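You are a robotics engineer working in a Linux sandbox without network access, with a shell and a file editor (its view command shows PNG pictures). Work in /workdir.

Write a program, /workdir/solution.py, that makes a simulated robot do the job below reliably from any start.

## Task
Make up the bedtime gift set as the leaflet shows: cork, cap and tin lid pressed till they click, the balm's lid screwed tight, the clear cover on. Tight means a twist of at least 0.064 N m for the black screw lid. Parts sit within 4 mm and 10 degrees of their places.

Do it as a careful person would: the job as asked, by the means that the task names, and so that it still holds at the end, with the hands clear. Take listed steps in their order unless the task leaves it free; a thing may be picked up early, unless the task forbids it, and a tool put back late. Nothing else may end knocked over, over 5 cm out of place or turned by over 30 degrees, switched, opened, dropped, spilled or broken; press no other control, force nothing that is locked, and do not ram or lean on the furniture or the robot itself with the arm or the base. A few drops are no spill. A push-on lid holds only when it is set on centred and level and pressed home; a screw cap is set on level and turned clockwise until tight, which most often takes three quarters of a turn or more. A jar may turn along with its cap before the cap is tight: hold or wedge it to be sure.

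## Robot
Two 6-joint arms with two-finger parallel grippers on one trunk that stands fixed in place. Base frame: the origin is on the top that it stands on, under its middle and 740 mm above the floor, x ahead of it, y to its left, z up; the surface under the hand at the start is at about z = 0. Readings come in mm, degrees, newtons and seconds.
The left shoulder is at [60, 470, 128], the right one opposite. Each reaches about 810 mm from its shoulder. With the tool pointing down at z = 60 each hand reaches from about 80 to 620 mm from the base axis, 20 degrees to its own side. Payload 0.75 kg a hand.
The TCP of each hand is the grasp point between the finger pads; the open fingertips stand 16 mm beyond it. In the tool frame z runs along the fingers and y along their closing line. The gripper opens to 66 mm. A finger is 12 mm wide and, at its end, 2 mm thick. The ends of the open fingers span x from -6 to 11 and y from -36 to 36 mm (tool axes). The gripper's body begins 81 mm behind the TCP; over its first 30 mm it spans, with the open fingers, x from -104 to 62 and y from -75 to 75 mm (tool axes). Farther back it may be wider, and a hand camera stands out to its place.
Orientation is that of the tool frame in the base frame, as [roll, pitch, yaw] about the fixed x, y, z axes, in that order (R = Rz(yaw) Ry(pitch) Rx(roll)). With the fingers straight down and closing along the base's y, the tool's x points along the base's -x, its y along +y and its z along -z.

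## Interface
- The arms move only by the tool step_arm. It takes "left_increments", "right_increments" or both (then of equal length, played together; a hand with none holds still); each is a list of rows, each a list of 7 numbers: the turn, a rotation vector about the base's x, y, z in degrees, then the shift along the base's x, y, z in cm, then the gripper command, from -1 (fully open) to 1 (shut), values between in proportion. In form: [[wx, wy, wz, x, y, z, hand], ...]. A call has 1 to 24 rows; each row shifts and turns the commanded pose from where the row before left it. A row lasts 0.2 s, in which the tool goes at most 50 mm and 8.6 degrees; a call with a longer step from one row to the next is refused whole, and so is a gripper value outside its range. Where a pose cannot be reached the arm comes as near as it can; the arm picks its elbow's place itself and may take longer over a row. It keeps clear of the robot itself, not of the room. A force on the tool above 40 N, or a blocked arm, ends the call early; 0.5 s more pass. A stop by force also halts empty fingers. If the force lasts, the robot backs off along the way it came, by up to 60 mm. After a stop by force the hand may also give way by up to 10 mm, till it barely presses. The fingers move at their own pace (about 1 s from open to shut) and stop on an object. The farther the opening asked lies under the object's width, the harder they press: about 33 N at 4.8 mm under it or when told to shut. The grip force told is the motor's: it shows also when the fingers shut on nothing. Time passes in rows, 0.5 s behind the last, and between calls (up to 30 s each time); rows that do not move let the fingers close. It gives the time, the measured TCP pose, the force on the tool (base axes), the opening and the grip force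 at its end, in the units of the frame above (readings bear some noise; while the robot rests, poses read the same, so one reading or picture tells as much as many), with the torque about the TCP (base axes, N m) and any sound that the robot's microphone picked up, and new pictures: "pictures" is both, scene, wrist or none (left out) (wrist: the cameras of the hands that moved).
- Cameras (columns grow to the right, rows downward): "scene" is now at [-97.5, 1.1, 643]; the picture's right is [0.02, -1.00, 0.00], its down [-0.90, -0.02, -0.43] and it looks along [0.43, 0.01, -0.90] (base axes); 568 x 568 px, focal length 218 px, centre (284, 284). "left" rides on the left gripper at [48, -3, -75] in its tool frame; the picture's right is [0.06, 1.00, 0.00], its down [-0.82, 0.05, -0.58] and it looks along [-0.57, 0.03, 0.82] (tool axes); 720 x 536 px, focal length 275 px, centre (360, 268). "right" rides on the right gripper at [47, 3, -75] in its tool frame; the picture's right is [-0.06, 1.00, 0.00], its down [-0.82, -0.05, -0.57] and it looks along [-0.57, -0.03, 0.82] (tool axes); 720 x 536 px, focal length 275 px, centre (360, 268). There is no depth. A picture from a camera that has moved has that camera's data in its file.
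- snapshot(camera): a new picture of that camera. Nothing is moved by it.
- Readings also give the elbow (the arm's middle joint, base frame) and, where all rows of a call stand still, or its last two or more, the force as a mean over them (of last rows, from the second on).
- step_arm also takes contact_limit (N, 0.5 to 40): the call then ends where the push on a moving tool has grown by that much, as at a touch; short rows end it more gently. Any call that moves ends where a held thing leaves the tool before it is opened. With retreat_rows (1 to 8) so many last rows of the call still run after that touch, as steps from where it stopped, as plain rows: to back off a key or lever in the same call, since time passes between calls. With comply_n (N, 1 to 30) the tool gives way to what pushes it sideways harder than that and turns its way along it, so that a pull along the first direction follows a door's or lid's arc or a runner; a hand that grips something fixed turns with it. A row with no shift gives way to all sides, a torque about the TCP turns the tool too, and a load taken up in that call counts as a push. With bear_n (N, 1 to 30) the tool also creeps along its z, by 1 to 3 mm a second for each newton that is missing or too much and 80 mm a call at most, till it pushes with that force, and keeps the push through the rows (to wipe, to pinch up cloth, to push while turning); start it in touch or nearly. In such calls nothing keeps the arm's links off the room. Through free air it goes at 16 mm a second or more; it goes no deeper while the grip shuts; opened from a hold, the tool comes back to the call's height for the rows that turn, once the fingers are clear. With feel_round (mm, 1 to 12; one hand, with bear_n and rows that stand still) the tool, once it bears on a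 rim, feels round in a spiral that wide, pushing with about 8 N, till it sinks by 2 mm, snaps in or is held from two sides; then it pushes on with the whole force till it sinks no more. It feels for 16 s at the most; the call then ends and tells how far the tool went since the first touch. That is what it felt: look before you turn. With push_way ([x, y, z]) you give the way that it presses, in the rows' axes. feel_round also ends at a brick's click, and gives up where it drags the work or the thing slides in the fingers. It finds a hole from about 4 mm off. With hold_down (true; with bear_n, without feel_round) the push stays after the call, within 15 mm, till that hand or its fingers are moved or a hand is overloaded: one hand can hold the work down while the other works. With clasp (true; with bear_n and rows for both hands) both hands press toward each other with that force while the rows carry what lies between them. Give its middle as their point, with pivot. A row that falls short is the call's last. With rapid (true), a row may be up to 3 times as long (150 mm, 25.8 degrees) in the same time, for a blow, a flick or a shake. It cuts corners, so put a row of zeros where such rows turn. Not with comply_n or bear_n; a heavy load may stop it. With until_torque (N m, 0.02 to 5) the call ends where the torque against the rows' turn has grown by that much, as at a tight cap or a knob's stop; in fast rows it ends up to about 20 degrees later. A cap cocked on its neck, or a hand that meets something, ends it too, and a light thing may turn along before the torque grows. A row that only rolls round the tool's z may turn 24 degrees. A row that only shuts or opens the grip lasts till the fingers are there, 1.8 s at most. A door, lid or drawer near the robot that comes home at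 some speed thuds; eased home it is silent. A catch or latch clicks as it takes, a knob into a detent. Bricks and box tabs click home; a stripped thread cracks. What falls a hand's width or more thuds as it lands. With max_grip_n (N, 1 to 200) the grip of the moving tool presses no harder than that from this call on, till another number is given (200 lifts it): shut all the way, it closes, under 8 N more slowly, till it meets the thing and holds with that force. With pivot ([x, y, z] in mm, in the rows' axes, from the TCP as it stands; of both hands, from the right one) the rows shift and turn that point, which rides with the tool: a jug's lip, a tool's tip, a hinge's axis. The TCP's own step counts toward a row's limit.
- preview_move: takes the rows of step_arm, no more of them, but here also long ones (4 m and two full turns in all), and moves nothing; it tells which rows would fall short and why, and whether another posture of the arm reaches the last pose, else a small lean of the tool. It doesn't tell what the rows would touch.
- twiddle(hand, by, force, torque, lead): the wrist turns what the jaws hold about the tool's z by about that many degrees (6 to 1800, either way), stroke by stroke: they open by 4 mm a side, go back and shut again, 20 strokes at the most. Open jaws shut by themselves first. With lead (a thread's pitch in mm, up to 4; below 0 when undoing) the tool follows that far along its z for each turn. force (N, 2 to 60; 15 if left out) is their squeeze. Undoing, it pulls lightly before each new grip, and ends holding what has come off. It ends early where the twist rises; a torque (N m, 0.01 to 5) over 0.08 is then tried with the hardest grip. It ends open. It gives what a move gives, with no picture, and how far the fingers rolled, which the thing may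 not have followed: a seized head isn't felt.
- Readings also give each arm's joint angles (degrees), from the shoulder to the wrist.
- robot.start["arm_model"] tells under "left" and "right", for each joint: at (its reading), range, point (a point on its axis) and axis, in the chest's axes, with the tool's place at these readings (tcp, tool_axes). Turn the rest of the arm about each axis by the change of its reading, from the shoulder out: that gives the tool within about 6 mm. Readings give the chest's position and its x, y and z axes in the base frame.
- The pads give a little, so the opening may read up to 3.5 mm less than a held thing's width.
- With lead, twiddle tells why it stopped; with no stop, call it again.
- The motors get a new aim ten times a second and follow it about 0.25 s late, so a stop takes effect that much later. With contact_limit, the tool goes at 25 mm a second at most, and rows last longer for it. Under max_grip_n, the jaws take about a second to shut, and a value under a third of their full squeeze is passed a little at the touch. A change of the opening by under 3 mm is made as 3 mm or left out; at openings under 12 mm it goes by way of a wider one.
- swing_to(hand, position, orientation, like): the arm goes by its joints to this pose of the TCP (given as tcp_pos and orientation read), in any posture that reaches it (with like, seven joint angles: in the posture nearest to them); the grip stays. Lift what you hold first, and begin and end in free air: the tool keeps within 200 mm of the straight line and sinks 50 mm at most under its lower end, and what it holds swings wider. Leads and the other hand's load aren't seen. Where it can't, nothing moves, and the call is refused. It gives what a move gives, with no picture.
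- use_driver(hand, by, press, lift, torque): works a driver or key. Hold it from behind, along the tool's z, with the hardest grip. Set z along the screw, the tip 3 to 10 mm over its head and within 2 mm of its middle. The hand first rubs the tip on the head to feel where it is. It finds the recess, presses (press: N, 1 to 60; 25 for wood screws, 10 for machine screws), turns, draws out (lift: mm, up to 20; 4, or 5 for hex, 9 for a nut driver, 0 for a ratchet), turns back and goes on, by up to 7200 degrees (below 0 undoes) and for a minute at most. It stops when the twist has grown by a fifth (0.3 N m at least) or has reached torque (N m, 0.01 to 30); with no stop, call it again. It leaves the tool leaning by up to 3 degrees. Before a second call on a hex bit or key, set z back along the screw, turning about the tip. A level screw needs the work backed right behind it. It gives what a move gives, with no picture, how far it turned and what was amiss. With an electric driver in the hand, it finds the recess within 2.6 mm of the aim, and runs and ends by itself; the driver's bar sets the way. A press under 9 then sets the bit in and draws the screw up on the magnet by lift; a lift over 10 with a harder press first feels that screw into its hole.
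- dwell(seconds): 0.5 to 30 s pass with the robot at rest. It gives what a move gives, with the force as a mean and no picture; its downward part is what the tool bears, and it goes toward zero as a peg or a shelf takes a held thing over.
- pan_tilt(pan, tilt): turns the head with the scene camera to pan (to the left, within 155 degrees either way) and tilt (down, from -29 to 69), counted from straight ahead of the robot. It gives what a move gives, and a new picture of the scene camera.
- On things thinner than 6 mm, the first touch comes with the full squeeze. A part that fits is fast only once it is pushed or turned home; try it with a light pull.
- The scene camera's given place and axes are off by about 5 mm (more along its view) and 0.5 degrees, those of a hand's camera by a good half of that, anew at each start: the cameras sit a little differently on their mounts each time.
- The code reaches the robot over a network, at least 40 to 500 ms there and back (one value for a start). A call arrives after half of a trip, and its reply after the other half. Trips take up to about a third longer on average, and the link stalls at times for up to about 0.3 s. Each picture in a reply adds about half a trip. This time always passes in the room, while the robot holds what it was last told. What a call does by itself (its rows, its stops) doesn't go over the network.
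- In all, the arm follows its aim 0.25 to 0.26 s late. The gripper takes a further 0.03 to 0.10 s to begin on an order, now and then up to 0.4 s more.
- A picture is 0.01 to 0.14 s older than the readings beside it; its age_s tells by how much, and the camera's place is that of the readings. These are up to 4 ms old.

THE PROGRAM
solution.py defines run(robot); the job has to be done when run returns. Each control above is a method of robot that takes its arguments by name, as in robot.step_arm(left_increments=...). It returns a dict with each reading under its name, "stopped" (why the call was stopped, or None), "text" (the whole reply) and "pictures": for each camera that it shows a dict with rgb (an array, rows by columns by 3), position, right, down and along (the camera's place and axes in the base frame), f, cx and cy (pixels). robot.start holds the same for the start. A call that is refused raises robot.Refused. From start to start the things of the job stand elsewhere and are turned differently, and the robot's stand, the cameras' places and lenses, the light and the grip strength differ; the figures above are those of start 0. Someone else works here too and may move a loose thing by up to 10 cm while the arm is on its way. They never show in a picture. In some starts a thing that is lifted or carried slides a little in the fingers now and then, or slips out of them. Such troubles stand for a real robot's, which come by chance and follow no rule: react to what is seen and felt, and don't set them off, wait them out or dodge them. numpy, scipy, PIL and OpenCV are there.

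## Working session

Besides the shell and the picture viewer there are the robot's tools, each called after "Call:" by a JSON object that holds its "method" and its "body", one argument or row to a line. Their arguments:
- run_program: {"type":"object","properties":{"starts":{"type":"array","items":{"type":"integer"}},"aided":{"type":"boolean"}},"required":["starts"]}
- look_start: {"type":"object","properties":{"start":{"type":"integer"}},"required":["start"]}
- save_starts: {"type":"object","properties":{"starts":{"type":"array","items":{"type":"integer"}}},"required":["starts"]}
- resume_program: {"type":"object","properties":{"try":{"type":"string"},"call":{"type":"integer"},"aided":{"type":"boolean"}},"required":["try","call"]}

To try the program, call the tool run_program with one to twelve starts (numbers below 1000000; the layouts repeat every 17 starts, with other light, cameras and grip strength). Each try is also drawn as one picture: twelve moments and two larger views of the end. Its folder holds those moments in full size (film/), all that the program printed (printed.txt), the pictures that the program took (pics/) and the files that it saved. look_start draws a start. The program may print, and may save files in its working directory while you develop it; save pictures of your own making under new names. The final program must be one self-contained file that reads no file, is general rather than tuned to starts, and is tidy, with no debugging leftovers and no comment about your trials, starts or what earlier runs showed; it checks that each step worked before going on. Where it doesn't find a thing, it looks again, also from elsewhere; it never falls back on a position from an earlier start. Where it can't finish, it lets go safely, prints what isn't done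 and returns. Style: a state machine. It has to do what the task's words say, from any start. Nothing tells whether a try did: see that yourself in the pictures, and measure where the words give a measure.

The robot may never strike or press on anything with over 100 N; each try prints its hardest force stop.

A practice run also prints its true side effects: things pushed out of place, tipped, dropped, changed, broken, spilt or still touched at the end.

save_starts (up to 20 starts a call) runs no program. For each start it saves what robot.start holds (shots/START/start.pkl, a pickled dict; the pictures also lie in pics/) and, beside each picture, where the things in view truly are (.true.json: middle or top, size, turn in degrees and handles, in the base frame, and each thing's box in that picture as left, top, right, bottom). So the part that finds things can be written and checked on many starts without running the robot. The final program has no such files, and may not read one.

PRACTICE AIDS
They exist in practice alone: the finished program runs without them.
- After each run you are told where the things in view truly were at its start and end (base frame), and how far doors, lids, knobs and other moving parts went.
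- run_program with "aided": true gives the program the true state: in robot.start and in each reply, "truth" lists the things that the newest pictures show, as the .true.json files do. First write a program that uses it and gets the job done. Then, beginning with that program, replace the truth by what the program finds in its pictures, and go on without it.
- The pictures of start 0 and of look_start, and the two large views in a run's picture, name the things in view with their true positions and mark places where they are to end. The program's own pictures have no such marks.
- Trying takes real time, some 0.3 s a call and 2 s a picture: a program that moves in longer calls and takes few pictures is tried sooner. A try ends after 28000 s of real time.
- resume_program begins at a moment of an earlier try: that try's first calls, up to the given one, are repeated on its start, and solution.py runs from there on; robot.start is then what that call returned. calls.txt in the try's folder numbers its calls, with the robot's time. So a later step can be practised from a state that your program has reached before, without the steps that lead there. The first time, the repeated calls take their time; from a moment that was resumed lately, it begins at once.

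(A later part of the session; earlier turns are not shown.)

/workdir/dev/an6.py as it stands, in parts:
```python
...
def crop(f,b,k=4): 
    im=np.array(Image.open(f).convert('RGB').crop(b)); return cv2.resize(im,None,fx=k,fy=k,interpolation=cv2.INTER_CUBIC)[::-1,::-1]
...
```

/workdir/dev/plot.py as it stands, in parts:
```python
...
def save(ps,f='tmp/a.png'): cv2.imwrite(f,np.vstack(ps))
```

```bash
cd /workdir; cat dev/measure.py
```

```text
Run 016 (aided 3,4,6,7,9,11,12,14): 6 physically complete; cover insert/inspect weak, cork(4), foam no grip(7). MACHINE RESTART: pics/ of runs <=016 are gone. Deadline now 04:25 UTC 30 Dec
SCREW truth: thread takes ~545 deg (1.5 turns) then hard stop (0.06 N m/deg), lid centre z=49; the 335 deg 'tight' of run 015 was fingers dragging on the jar.
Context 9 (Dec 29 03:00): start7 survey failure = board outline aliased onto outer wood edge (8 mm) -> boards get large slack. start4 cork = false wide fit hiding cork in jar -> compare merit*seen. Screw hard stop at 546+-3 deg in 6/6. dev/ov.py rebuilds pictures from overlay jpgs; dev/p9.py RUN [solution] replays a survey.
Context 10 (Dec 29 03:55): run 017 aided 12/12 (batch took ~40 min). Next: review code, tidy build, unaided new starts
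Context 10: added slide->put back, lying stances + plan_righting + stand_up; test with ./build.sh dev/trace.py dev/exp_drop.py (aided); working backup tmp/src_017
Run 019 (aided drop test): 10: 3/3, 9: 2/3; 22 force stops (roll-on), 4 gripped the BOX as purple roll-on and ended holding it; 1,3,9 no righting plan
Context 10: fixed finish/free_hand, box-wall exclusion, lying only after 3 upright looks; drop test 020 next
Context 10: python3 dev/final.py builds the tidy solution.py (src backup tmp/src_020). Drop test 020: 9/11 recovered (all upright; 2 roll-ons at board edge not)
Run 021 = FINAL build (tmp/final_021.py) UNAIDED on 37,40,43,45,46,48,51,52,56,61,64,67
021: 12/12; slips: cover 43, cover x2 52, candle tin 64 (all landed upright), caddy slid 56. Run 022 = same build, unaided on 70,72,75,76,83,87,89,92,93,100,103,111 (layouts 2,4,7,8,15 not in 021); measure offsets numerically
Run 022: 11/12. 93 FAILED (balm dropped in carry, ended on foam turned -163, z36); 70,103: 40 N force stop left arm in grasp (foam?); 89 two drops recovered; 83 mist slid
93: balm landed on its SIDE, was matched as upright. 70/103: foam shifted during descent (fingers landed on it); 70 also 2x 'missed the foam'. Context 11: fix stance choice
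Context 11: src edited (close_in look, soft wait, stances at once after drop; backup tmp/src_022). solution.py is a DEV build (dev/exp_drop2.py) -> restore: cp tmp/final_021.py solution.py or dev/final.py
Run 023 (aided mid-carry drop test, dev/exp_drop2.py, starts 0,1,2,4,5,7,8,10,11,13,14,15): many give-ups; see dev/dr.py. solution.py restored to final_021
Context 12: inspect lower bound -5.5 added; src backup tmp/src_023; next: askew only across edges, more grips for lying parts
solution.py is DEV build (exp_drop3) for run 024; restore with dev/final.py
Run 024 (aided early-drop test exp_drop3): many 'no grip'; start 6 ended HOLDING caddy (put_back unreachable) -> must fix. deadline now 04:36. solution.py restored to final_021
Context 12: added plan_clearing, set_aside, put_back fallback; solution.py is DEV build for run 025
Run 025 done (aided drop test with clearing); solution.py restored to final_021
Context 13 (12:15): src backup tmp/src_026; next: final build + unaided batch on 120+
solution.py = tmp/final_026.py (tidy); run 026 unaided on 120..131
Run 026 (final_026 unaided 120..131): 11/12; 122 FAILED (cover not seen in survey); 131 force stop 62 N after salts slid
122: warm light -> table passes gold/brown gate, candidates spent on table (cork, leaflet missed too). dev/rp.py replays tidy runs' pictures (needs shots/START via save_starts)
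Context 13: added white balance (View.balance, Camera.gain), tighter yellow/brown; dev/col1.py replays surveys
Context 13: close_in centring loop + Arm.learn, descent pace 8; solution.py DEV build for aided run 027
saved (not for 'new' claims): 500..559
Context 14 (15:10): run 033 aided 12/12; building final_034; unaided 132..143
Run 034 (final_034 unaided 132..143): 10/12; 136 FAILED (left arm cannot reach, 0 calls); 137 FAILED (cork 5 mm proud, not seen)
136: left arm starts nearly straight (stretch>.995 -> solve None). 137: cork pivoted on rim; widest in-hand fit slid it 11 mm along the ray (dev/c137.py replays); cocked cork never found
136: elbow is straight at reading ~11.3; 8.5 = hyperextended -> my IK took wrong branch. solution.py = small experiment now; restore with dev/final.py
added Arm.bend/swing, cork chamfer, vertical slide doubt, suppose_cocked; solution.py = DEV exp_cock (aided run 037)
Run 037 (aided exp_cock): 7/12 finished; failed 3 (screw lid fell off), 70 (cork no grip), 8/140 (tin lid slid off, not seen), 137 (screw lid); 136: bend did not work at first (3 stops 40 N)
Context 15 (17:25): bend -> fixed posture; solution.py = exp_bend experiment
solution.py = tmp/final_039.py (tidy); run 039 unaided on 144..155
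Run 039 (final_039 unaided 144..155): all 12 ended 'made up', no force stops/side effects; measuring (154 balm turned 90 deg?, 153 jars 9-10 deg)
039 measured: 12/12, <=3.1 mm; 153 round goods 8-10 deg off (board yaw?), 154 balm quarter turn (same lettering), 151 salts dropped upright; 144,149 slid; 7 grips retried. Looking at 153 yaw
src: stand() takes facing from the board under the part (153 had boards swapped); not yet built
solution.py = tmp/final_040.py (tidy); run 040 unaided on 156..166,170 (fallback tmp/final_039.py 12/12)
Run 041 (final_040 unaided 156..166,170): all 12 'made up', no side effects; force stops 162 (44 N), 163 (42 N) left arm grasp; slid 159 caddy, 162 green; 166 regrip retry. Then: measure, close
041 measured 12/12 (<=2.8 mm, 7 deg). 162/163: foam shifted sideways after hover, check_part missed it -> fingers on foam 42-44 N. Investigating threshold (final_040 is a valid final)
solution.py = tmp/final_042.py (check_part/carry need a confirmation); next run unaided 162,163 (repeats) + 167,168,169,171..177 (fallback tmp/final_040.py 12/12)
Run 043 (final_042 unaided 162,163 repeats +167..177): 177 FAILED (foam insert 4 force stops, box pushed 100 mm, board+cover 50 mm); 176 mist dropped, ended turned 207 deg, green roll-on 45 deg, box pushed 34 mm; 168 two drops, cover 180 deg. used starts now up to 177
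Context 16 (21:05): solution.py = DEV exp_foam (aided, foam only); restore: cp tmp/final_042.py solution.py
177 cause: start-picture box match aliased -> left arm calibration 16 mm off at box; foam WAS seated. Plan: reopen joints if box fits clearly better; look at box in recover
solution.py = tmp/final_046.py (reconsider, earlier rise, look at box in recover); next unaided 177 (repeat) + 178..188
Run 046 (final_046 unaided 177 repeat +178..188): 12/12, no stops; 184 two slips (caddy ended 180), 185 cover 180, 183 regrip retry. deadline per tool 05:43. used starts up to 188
import numpy as np
HOLES=[(31,66),(34,2),(30,-63),(-37,76),(-37,33),(-35,-19),(-35,-73)]
# box, foam, salts, mist, candle, purple, green, balm, caddy, cover : x y yaw
def report(D):
    for s,t in D.items():
        a=np.array(t.split(),float).reshape(-1,3); box,foam,cover=a[0],a[1],a[9]
        out=[]
        for ref in (foam,box):
            th=np.radians(ref[2]+90); R=np.array([[np.cos(th),-np.sin(th)],[np.sin(th),np.cos(th)]])
            out.append(max(np.linalg.norm(p[:2]-ref[:2]-R@h) for p,h in zip(a[2:9],np.array(HOLES))))
        print(s,'goods vs foam %.1f, vs box %.1f mm; yaw %.0f deg; foam %.1f, cover %.1f mm'%(*out,np.abs((a[1:,2]-box[2]+90)%180-90).max(),np.linalg.norm(foam[:2]-box[:2]),np.linalg.norm(cover[:2]-box[:2])))
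```

```bash
cd /workdir; ls runs | tail -30; ls runs/047_start194 | head -30; ls runs/047* -d
```

```text
043_start174
043_start175
043_start176
043_start177
045_start176
045_start177
046_start177
046_start178
046_start179
046_start180
046_start181
046_start182
046_start183
046_start184
046_start185
046_start186
046_start187
046_start188
047_start189
047_start190
047_start191
047_start192
047_start193
047_start194
047_start195
047_start196
047_start197
047_start198
047_start199
047_start200
calls.txt
film
film.png
pics
printed.txt
solution.py
runs/047_start189
runs/047_start190
runs/047_start191
runs/047_start192
runs/047_start193
runs/047_start194
runs/047_start195
runs/047_start196
runs/047_start197
runs/047_start198
runs/047_start199
runs/047_start200
```

```bash
cd /workdir; ls runs/047_start194/film; for s in 189 190 191 192 193 194 195 196 197 198 199 200; do echo "== $s"; cat runs/047_start$s/printed.txt | tail -8; cmp runs/047_start$s/solution.py solution.py; done; python3 -c "
from PIL import Image
import glob
for f in sorted(glob.glob('runs/047_start194/film/*'))+['runs/047_start194/film.png']: print(f, Image.open(f).size)"; cat dev/mont.py
```

```text
00_0s.png
01_43s.png
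02_89s.png
03_119s.png
04_155s.png
05_198s.png
06_266s.png
07_333s.png
08_416s.png
09_515s.png
10_639s.png
11_767s.png
== 189
The gift set is made up.
== 190
The gift set is made up.
== 191
The gift set is made up.
== 192
The gift set is made up.
== 193
The gift set is made up.
== 194
insert: the left arm stopped: stopped in row 7 (left hand): the force on the tool passed its limit at 40 N (the readings are from after the stop); the commanded pose is now the measured one
The gift set is made up.
== 195
The gift set is made up.
== 196
grasp: the tin lid is not between the fingers
The gift set is made up.
== 197
The gift set is made up.
== 198
The gift set is made up.
== 199
The gift set is made up.
== 200
carry: the right arm stopped: stopped in row 5 (right hand): the held thing left the tool; the commanded pose is now the measured one
The gift set is made up.
runs/047_start194/film/00_0s.png (640, 400)
runs/047_start194/film/01_43s.png (640, 400)
runs/047_start194/film/02_89s.png (640, 400)
runs/047_start194/film/03_119s.png (640, 400)
runs/047_start194/film/04_155s.png (640, 400)
runs/047_start194/film/05_198s.png (640, 400)
runs/047_start194/film/06_266s.png (640, 400)
runs/047_start194/film/07_333s.png (640, 400)
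runs/047_start194/film/08_416s.png (640, 400)
runs/047_start194/film/09_515s.png (640, 400)
runs/047_start194/film/10_639s.png (640, 400)
runs/047_start194/film/11_767s.png (640, 400)
runs/047_start194/film.png (1280, 1000)
import sys,numpy as np
from PIL import Image,ImageDraw
# usage: mont.py out cols crop(l,t,r,b|-) scale gamma files...
out,cols,crop,sc,gam=sys.argv[1:6]; cols=int(cols); sc=float(sc); gam=float(gam)
ims=[]
for f in sys.argv[6:]:
    im=Image.open(f).convert('RGB')
    if crop!='-': im=im.crop(tuple(map(int,crop.split(','))))
    im=im.resize((int(im.width*sc),int(im.height*sc)),Image.LANCZOS)
    if gam!=1: im=Image.fromarray((255*(np.array(im)/255.)**gam).astype(np.uint8))
    ImageDraw.Draw(im).text((3,3),f.split('/')[-1],fill=(0,255,255))
    ims.append(im)
w=max(i.width for i in ims);h=max(i.height for i in ims)
W=Image.new('RGB',(w*cols,h*((len(ims)+cols-1)//cols)))
for i,im in enumerate(ims): W.paste(im,((i%cols)*w,(i//cols)*h))
W.save(out)
```

View /workdir/runs/047_start194/film.png

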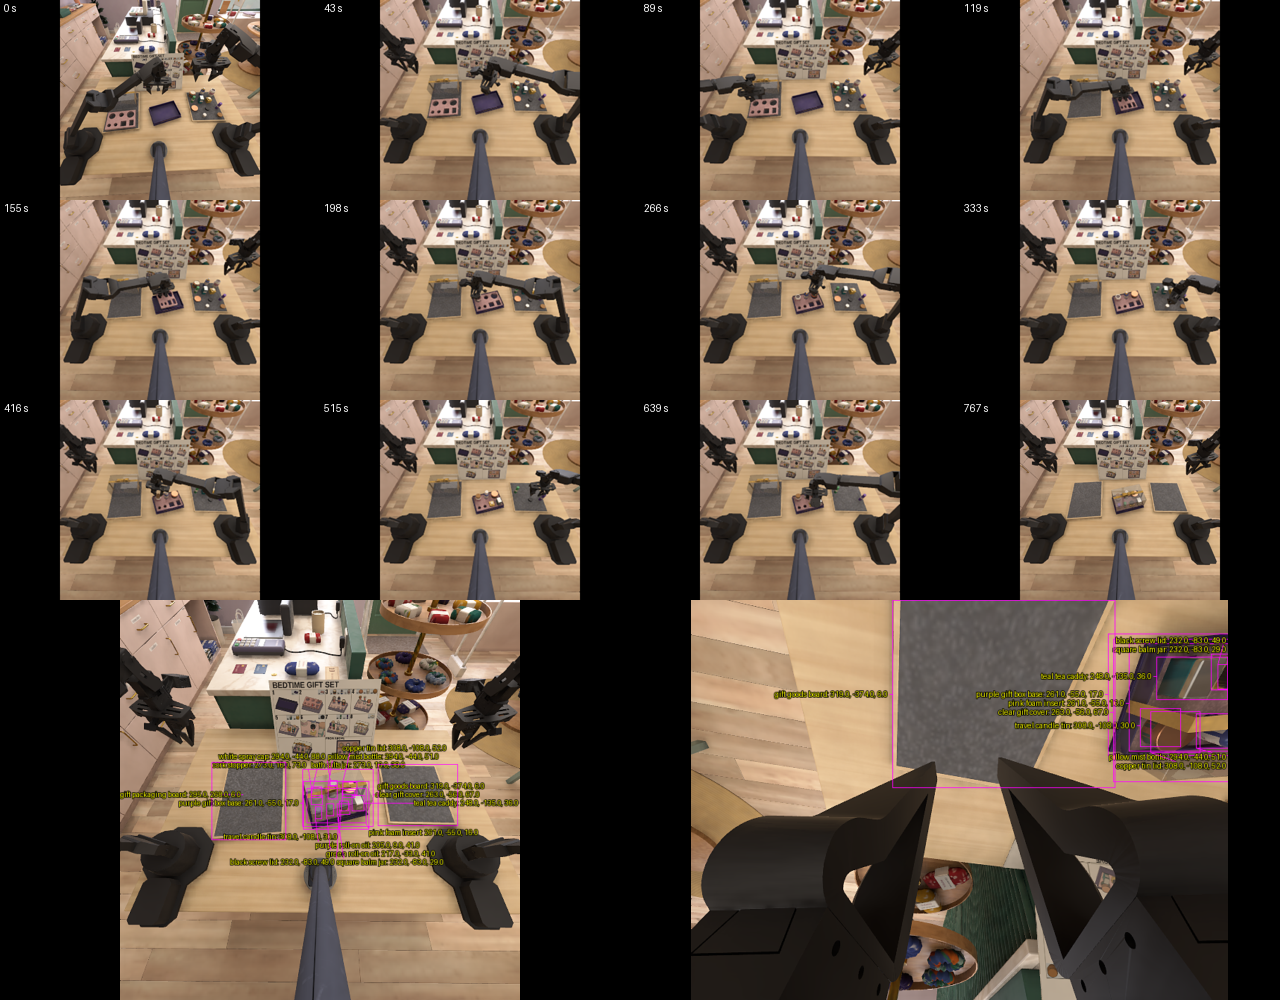

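```bash
cd /workdir; grep -n -i "stop" runs/047_start194/calls.txt | cut -c1-260 | head; echo; sed -n 45,100p runs/047_start194/calls.txt | cut -c1-200; echo; grep -n -i "left the tool\|stopped" runs/047_start200/calls.txt | cut -c1-260 | head; ls runs/047_start194/pics | head -100 | tr '\n' ' '
```

```text
45 182.3 s step_arm
46 184.8 s step_arm
47 186.7 s step_arm
48 188.6 s step_arm
49 193.9 s step_arm
50 196.2 s step_arm
51 198.2 s step_arm
52 200.1 s step_arm
53 202.9 s step_arm
54 205.1 s step_arm
55 207.1 s step_arm
56 209.4 s step_arm
57 214.7 s step_arm
58 218.0 s step_arm
59 220.9 s step_arm
60 222.7 s step_arm
61 224.6 s step_arm
62 229.2 s step_arm
63 231.6 s step_arm
64 234.1 s step_arm
65 236.2 s step_arm
66 239.1 s step_arm
67 241.2 s step_arm
68 243.4 s step_arm
69 245.9 s step_arm
70 250.3 s step_arm
71 253.2 s step_arm
72 255.6 s step_arm
73 257.4 s step_arm
74 259.3 s step_arm
75 263.4 s step_arm
76 265.7 s step_arm
77 268.1 s step_arm
78 271.1 s step_arm
79 272.5 s step_arm
80 274.4 s step_arm
81 276.7 s step_arm
82 278.8 s step_arm
83 282.7 s step_arm
84 286.2 s step_arm
85 288.1 s step_arm
86 290.4 s step_arm
87 292.3 s step_arm
88 295.8 s step_arm
89 298.2 s step_arm
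90 300.7 s step_arm
91 302.9 s step_arm
92 305.1 s step_arm
93 307.5 s step_arm
94 307.7 s snapshot
95 309.9 s step_arm
96 312.0 s step_arm
97 314.6 s step_arm
98 317.1 s step_arm
99 319.4 s step_arm
100 320.8 s step_arm

000_left.json 000_left.png 000_right.json 000_right.png 000_scene.json 000_scene.png 006_scene.json 006_scene.png 007_right.json 007_right.png 008_right.json 008_right.png 010_right.json 010_right.png 014_left.json 014_left.png 015_left.json 015_left.png 017_left.json 017_left.png 019_left.json 019_left.png 021_left.json 021_left.png 022_left.json 022_left.png 025_left.json 025_left.png 026_left.json 026_left.png 029_left.json 029_left.png 032_left.json 032_left.png 035_left.json 035_left.png 038_left.json 038_left.png 042_left.json 042_left.png 044_left.json 044_left.png 047_left.json 047_left.png 049_left.json 049_left.png 050_left.json 050_left.png 053_left.json 053_left.png 054_left.json 054_left.png 058_left.json 058_left.png 061_right.json 061_right.png 062_right.json 062_right.png 063_right.json 063_right.png 066_right.json 066_right.png 067_right.json 067_right.png 069_right.json 069_right.png 071_right.json 071_right.png 073_right.json 073_right.png 075_right.json 075_right.png 077_right.json 077_right.png 078_right.json 078_right.png 079_right.json 079_right.png 082_right.json 082_right.png 083_right.json 083_right.png 085_right.json 085_right.png 087_right.json 087_right.png 089_right.json 089_right.png 091_right.json 091_right.png 092_right.json 092_right.png 094_right.json 094_right.png 095_right.json 095_right.png 097_right.json 097_right.png 098_right.json 098_right.png 
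```

```bash
cd /workdir; python3 - <<'E'
from PIL import Image, ImageDraw
import glob
ims=[]
for s in range(189,201):
    f=sorted(glob.glob(f'runs/047_start{s}/film/*'))[-1]
    im=Image.open(f).convert('RGB')
    c=im.crop((190,120,450,280)).resize((520,320),Image.LANCZOS)
    ImageDraw.Draw(c).text((3,3),str(s),fill=(0,255,255))
    ims.append(c)
W=Image.new('RGB',(520*3,320*4))
for i,im in enumerate(ims): W.paste(im,((i%3)*520,(i//3)*320))
W.save('tmp/ends47.png')
E
```

```text
(no output)
```

View /workdir/tmp/ends47.png

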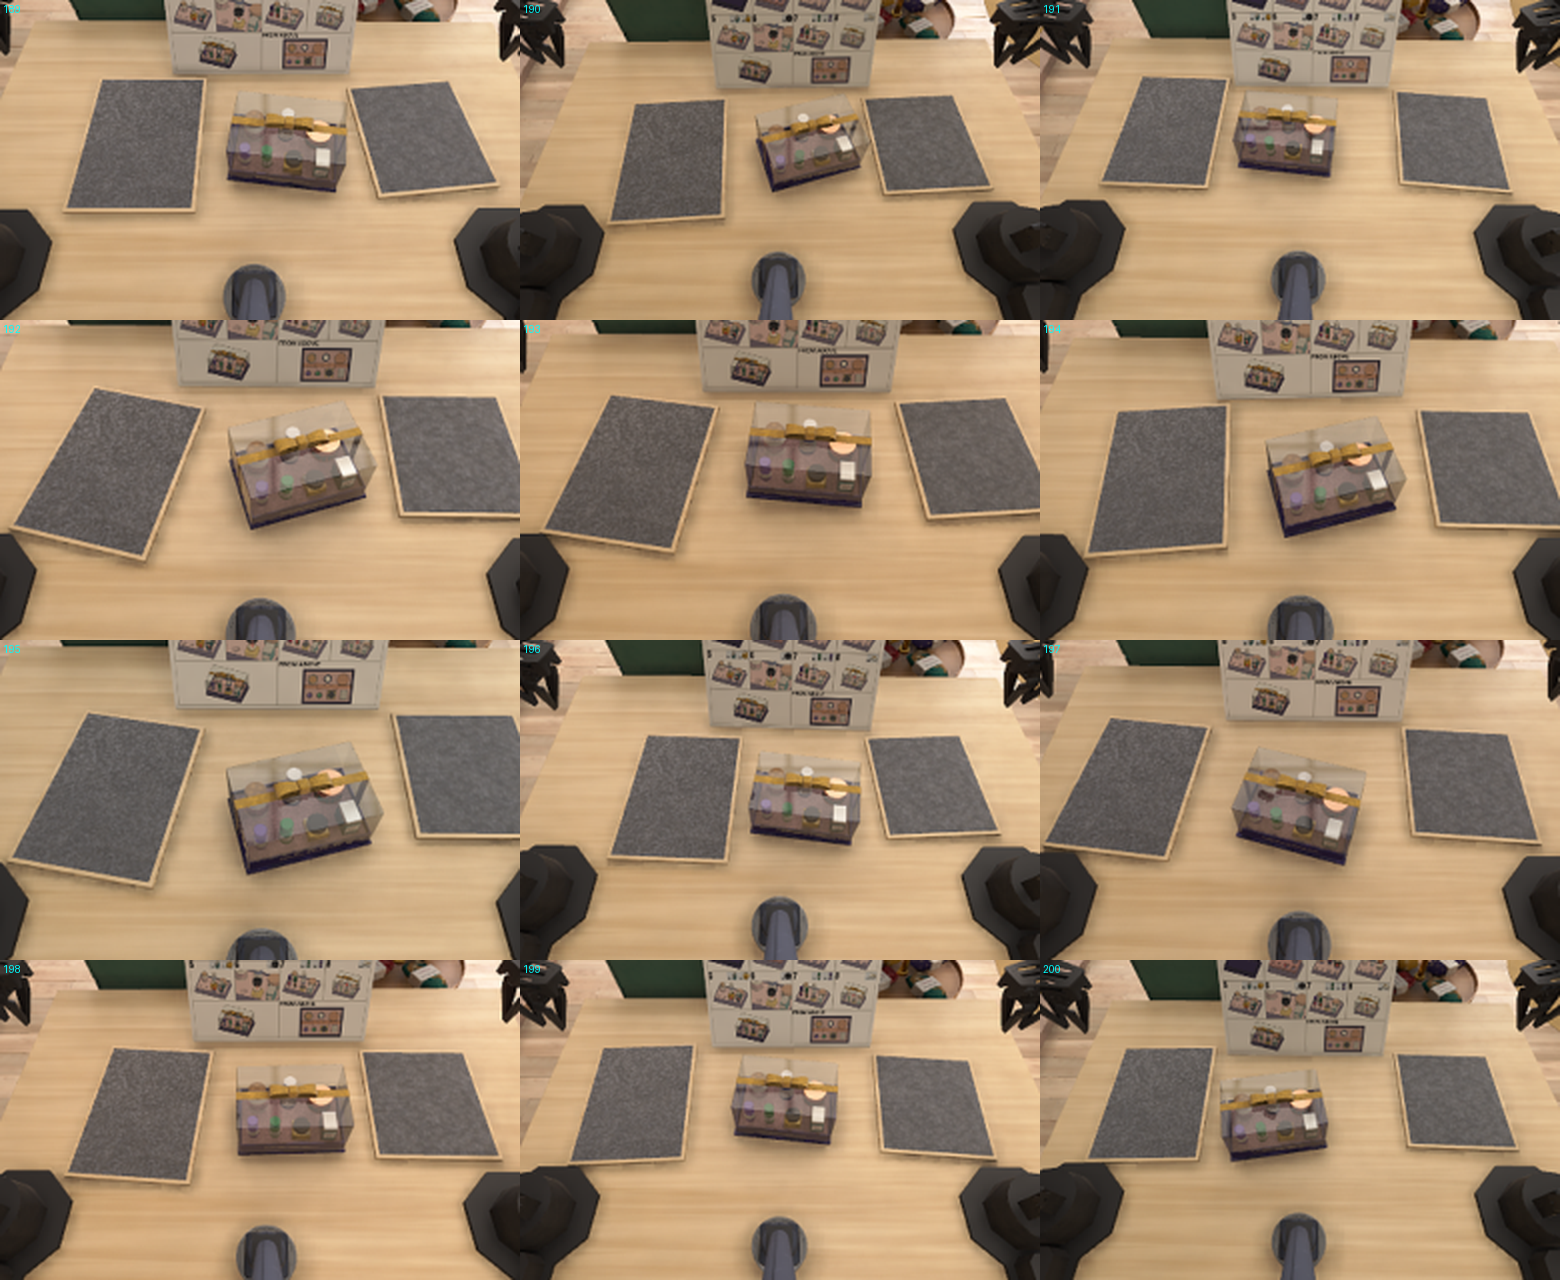

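```bash
cd /workdir; sed -n 14,46p runs/047_start194/calls.txt | tr '\n' ';'; python3 dev/mont.py tmp/m194.png 4 - 0.55 0.8 $(for n in 022 025 026 029 032 035 038 042 044 047 049 050 053 054 058; do echo runs/047_start194/pics/${n}_left.png; done); ls runs/047_start200/pics | grep png | tr '\n' ' '; cat dev/rp.py | head -70
```

```text
14 91.8 s step_arm;15 94.0 s step_arm;16 97.0 s step_arm;17 99.3 s step_arm;18 104.6 s step_arm;19 109.0 s step_arm;20 111.2 s step_arm;21 115.9 s step_arm;22 119.2 s step_arm;23 123.9 s step_arm;24 126.4 s step_arm;25 130.2 s step_arm;26 132.5 s step_arm;27 137.3 s step_arm;28 138.9 s step_arm;29 140.9 s step_arm;30 141.9 s step_arm;31 144.0 s step_arm;32 145.0 s swing_to;33 145.2 s snapshot;34 149.1 s step_arm;35 151.2 s step_arm;36 154.9 s step_arm;37 159.6 s step_arm;38 162.7 s step_arm;39 163.9 s step_arm;40 167.1 s step_arm;41 168.8 s step_arm;42 171.0 s step_arm;43 176.8 s step_arm;44 179.6 s step_arm;45 182.3 s step_arm;46 184.8 s step_arm;000_left.png 000_right.png 000_scene.png 006_scene.png 007_right.png 008_right.png 010_right.png 014_left.png 015_left.png 016_left.png 018_left.png 019_left.png 021_left.png 023_left.png 025_left.png 028_left.png 031_left.png 035_left.png 038_right.png 040_right.png 041_right.png 044_right.png 047_right.png 049_right.png 050_right.png 053_right.png 055_right.png 057_right.png 058_right.png 060_right.png 062_right.png 063_right.png 066_right.png 067_right.png 072_right.png 074_right.png 076_right.png 077_right.png 078_right.png 084_right.png 085_right.png 089_right.png 091_right.png 092_right.png 093_right.png 095_right.png 097_right.png 098_right.png 101_right.png 102_right.png 105_right.png 108_right.png 109_right.png 110_right.png 111_right.png 114_right.png 115_right.png 117_right.png 121_right.png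 124_right.png 135_right.png 136_right.png 138_right.png 139_right.png 141_right.png 142_right.png 144_right.png 146_right.png 151_right.png 154_right.png 168_right.png 171_right.png 172_right.png 173_right.png 176_right.png 179_right.png 181_right.png 183_right.png 185_right.png 195_right.png 196_right.png 197_right.png 198_right.png 201_right.png 202_right.png 204_right.png 206_right.png 209_right.png 211_right.png 212_right.png 213_right.png 216_right.png 217_right.png 219_right.png 221_right.png 225_right.png 228_right.png 229_right.png 230_right.png 231_right.png 237_right.png 238_right.png 240_right.png 241_right.png 245_right.png 257_right.png 258_right.png 259_right.png 260_right.png 279_right.png 281_right.png 282_right.png 283_right.png 299_right.png 301_right.png 302_right.png 303_right.png 309_right.png 310_right.png 312_right.png 313_right.png 316_right.png 318_right.png 319_right.png 320_right.png 321_right.png 323_right.png 324_right.png 326_right.png 327_right.png 331_right.png 333_right.png 335_left.png 336_left.png 337_left.png 339_left.png 340_left.png 343_left.png 344_left.png 346_left.png 348_left.png """replays the pictures of a tidy (untraced) run: rp.Pics(run,start)"""
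exec(open('/workdir/dev/off.py').read())
import os
note=trace_fit=trace_search=trace_state=lambda *a:None
def deg6(d): return np.r_[d[:3],np.degrees(d[3:])]
def pic(f):
    p=json.load(open(f[:-3]+'json')); p['rgb']=cast(cv2.imread(f)[...,::-1].copy()); return p
CAST=np.array(eval(os.environ.get('CAST','1,1,1')))
def cast(im): return np.uint8(np.clip(im*CAST,0,255))
class Rb:
    class Refused(Exception): pass
    def __init__(s,start):
        s.start=pickle.load(open(f'/workdir/shots/{start}/start.pkl','rb'))
        for p in s.start['pictures'].values(): p['rgb']=cast(p['rgb'])
def pose_arm(job,side,p,width=66.):
    rb=job.robot; arm=job.world.arms[side]; st=rb.start
    T0=frame(Rotation.from_euler('xyz',st[side+'_orientation'],degrees=True).as_matrix(),st[side+'_tcp_pos'])
    T=camera_pose(p)@inv(inv(T0)@camera_pose(st['pictures'][side]))
    q=wrap(arm.chain.inverse(T,arm.posture(T)),2*np.pi)
    r=dict(st); r['pictures']={side:p}; r[side+'_tcp_pos']=T[:3,3]; r[side+'_orientation']=Rotation.from_matrix(T[:3,:3]).as_euler('xyz',degrees=True)
    a=np.zeros(7); a[JOINTS]=np.degrees(q); r[side+'_joint angles']=a; r[side+'_grip_width']=width
    for o in job.world.arms.values():
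        if o is not arm:
            r2=dict(st); T2=job.parking(o); q2=wrap(o.chain.inverse(T2,o.posture(T2)),2*np.pi); a2=np.zeros(7); a2[JOINTS]=np.degrees(q2)
            r2[o.side+'_tcp_pos']=T2[:3,3]; r2[o.side+'_orientation']=Rotation.from_matrix(T2[:3,:3]).as_euler('xyz',degrees=True); r2[o.side+'_joint angles']=a2
            o.read(r2); o.links=Shape([o.base.solids[0]])
    arm.read(r); return arm
def survey(run,start,upto=999,after=None):
    rb=Rb(start); job=Job(rb); w=job.world
    for arm in w.arms.values(): w.fit(arm.view(),arm.fingers,least=.7)
    job.glance(rb.start,'box',*BOARDS)
    for arm in w.arms.values(): w.scan(arm.view(),seek=False)
    for f in sorted(glob.glob(f'/workdir/runs/{run}/pics/*.png')):
        n,side=os.path.basename(f)[:-4].split('_'); n=int(n)
        if n==0 or n>upto: continue
        p=pic(f)
        if side=='scene':
            for arm in w.arms.values(): arm.links=Shape([arm.base.solids[0]])
        if side=='scene': job.glance({'pictures':{'scene':p}},'leaflet','box',*BOARDS); continue
        arm=pose_arm(job,side,p); v=arm.view(); w.fit(v,arm.fingers,least=.7); w.scan(v)
        if after: after(n,job,v)
    return job
tilt_of=lambda T:np.degrees(np.arccos(np.clip(T[2,2],-1,1)))
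```

View /workdir/tmp/m194.png

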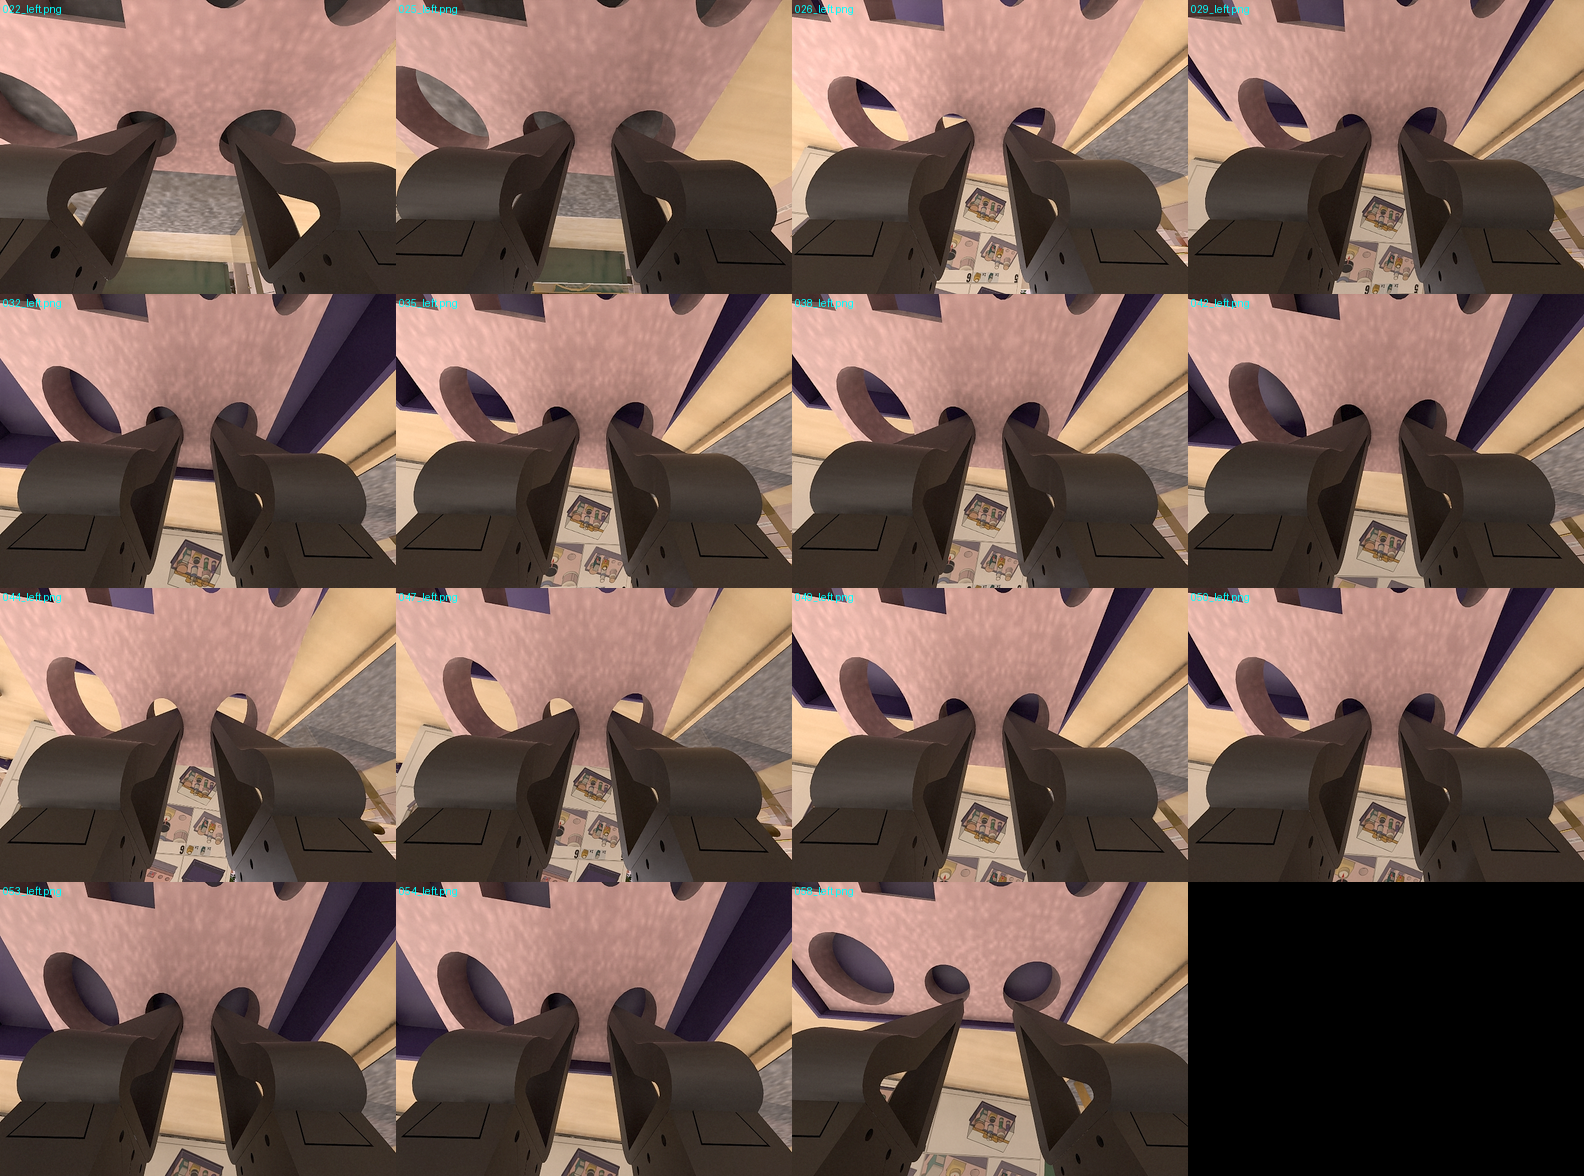

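View /workdir/runs/047_start200/film.png

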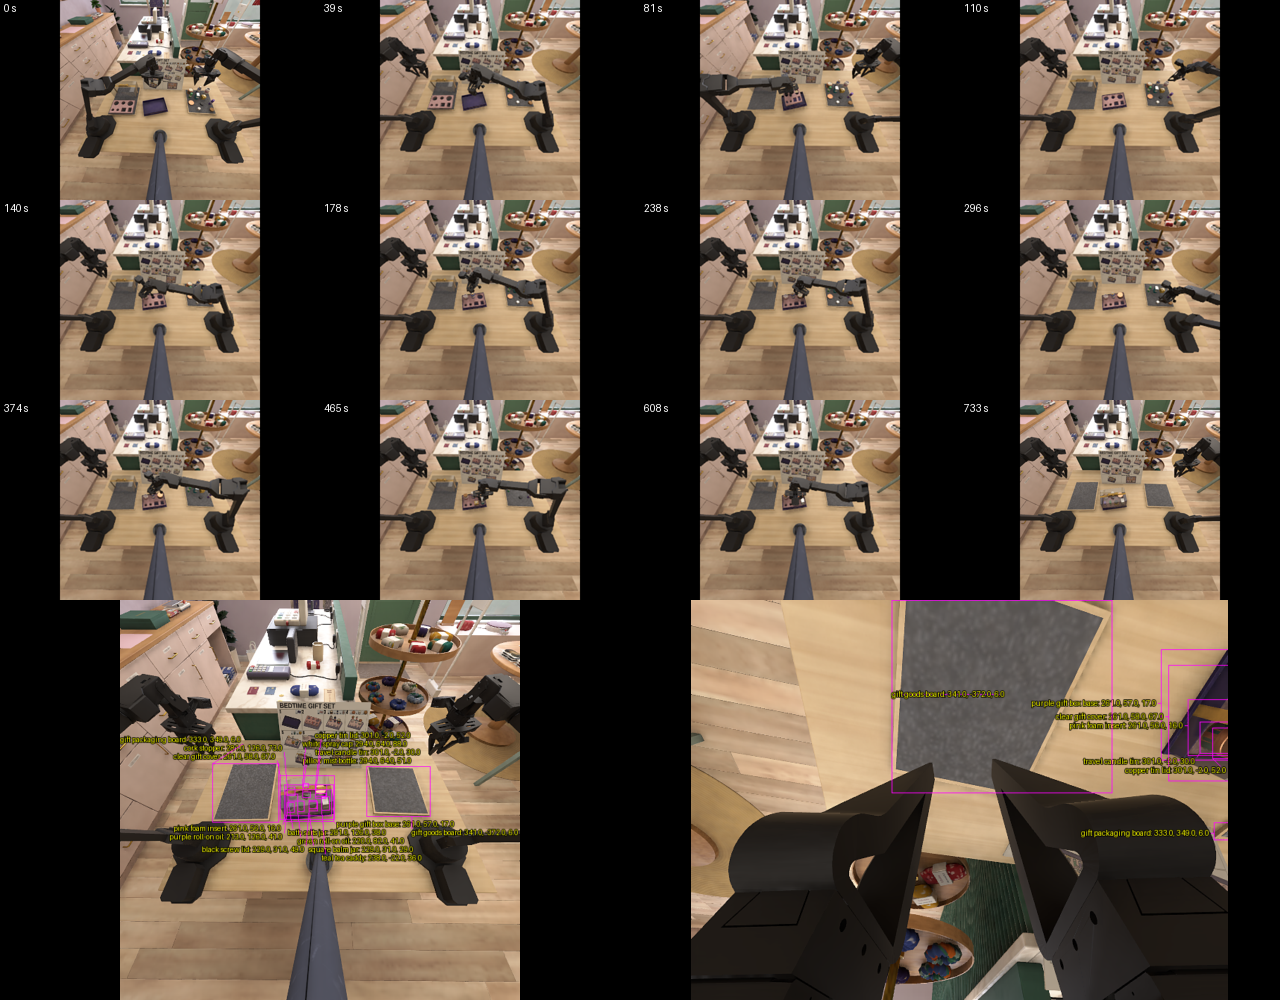

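```bash
cd /workdir; grep -n "swing_to\|snapshot" runs/047_start200/calls.txt | tr '\n' ';'; python3 dev/mont.py tmp/m200.png 4 - 0.55 0.8 $(for n in 101 102 105 108 109 110 111 114 115 117 121 124; do echo runs/047_start200/pics/${n}_right.png; done)
```

```text
2:2 12.8 s swing_to;4:4 15.7 s swing_to;68:68 203.3 s swing_to;69:69 203.4 s snapshot;94:94 267.5 s snapshot;121:121 323.7 s snapshot;150:150 385.8 s snapshot;207:207 514.1 s snapshot;
```

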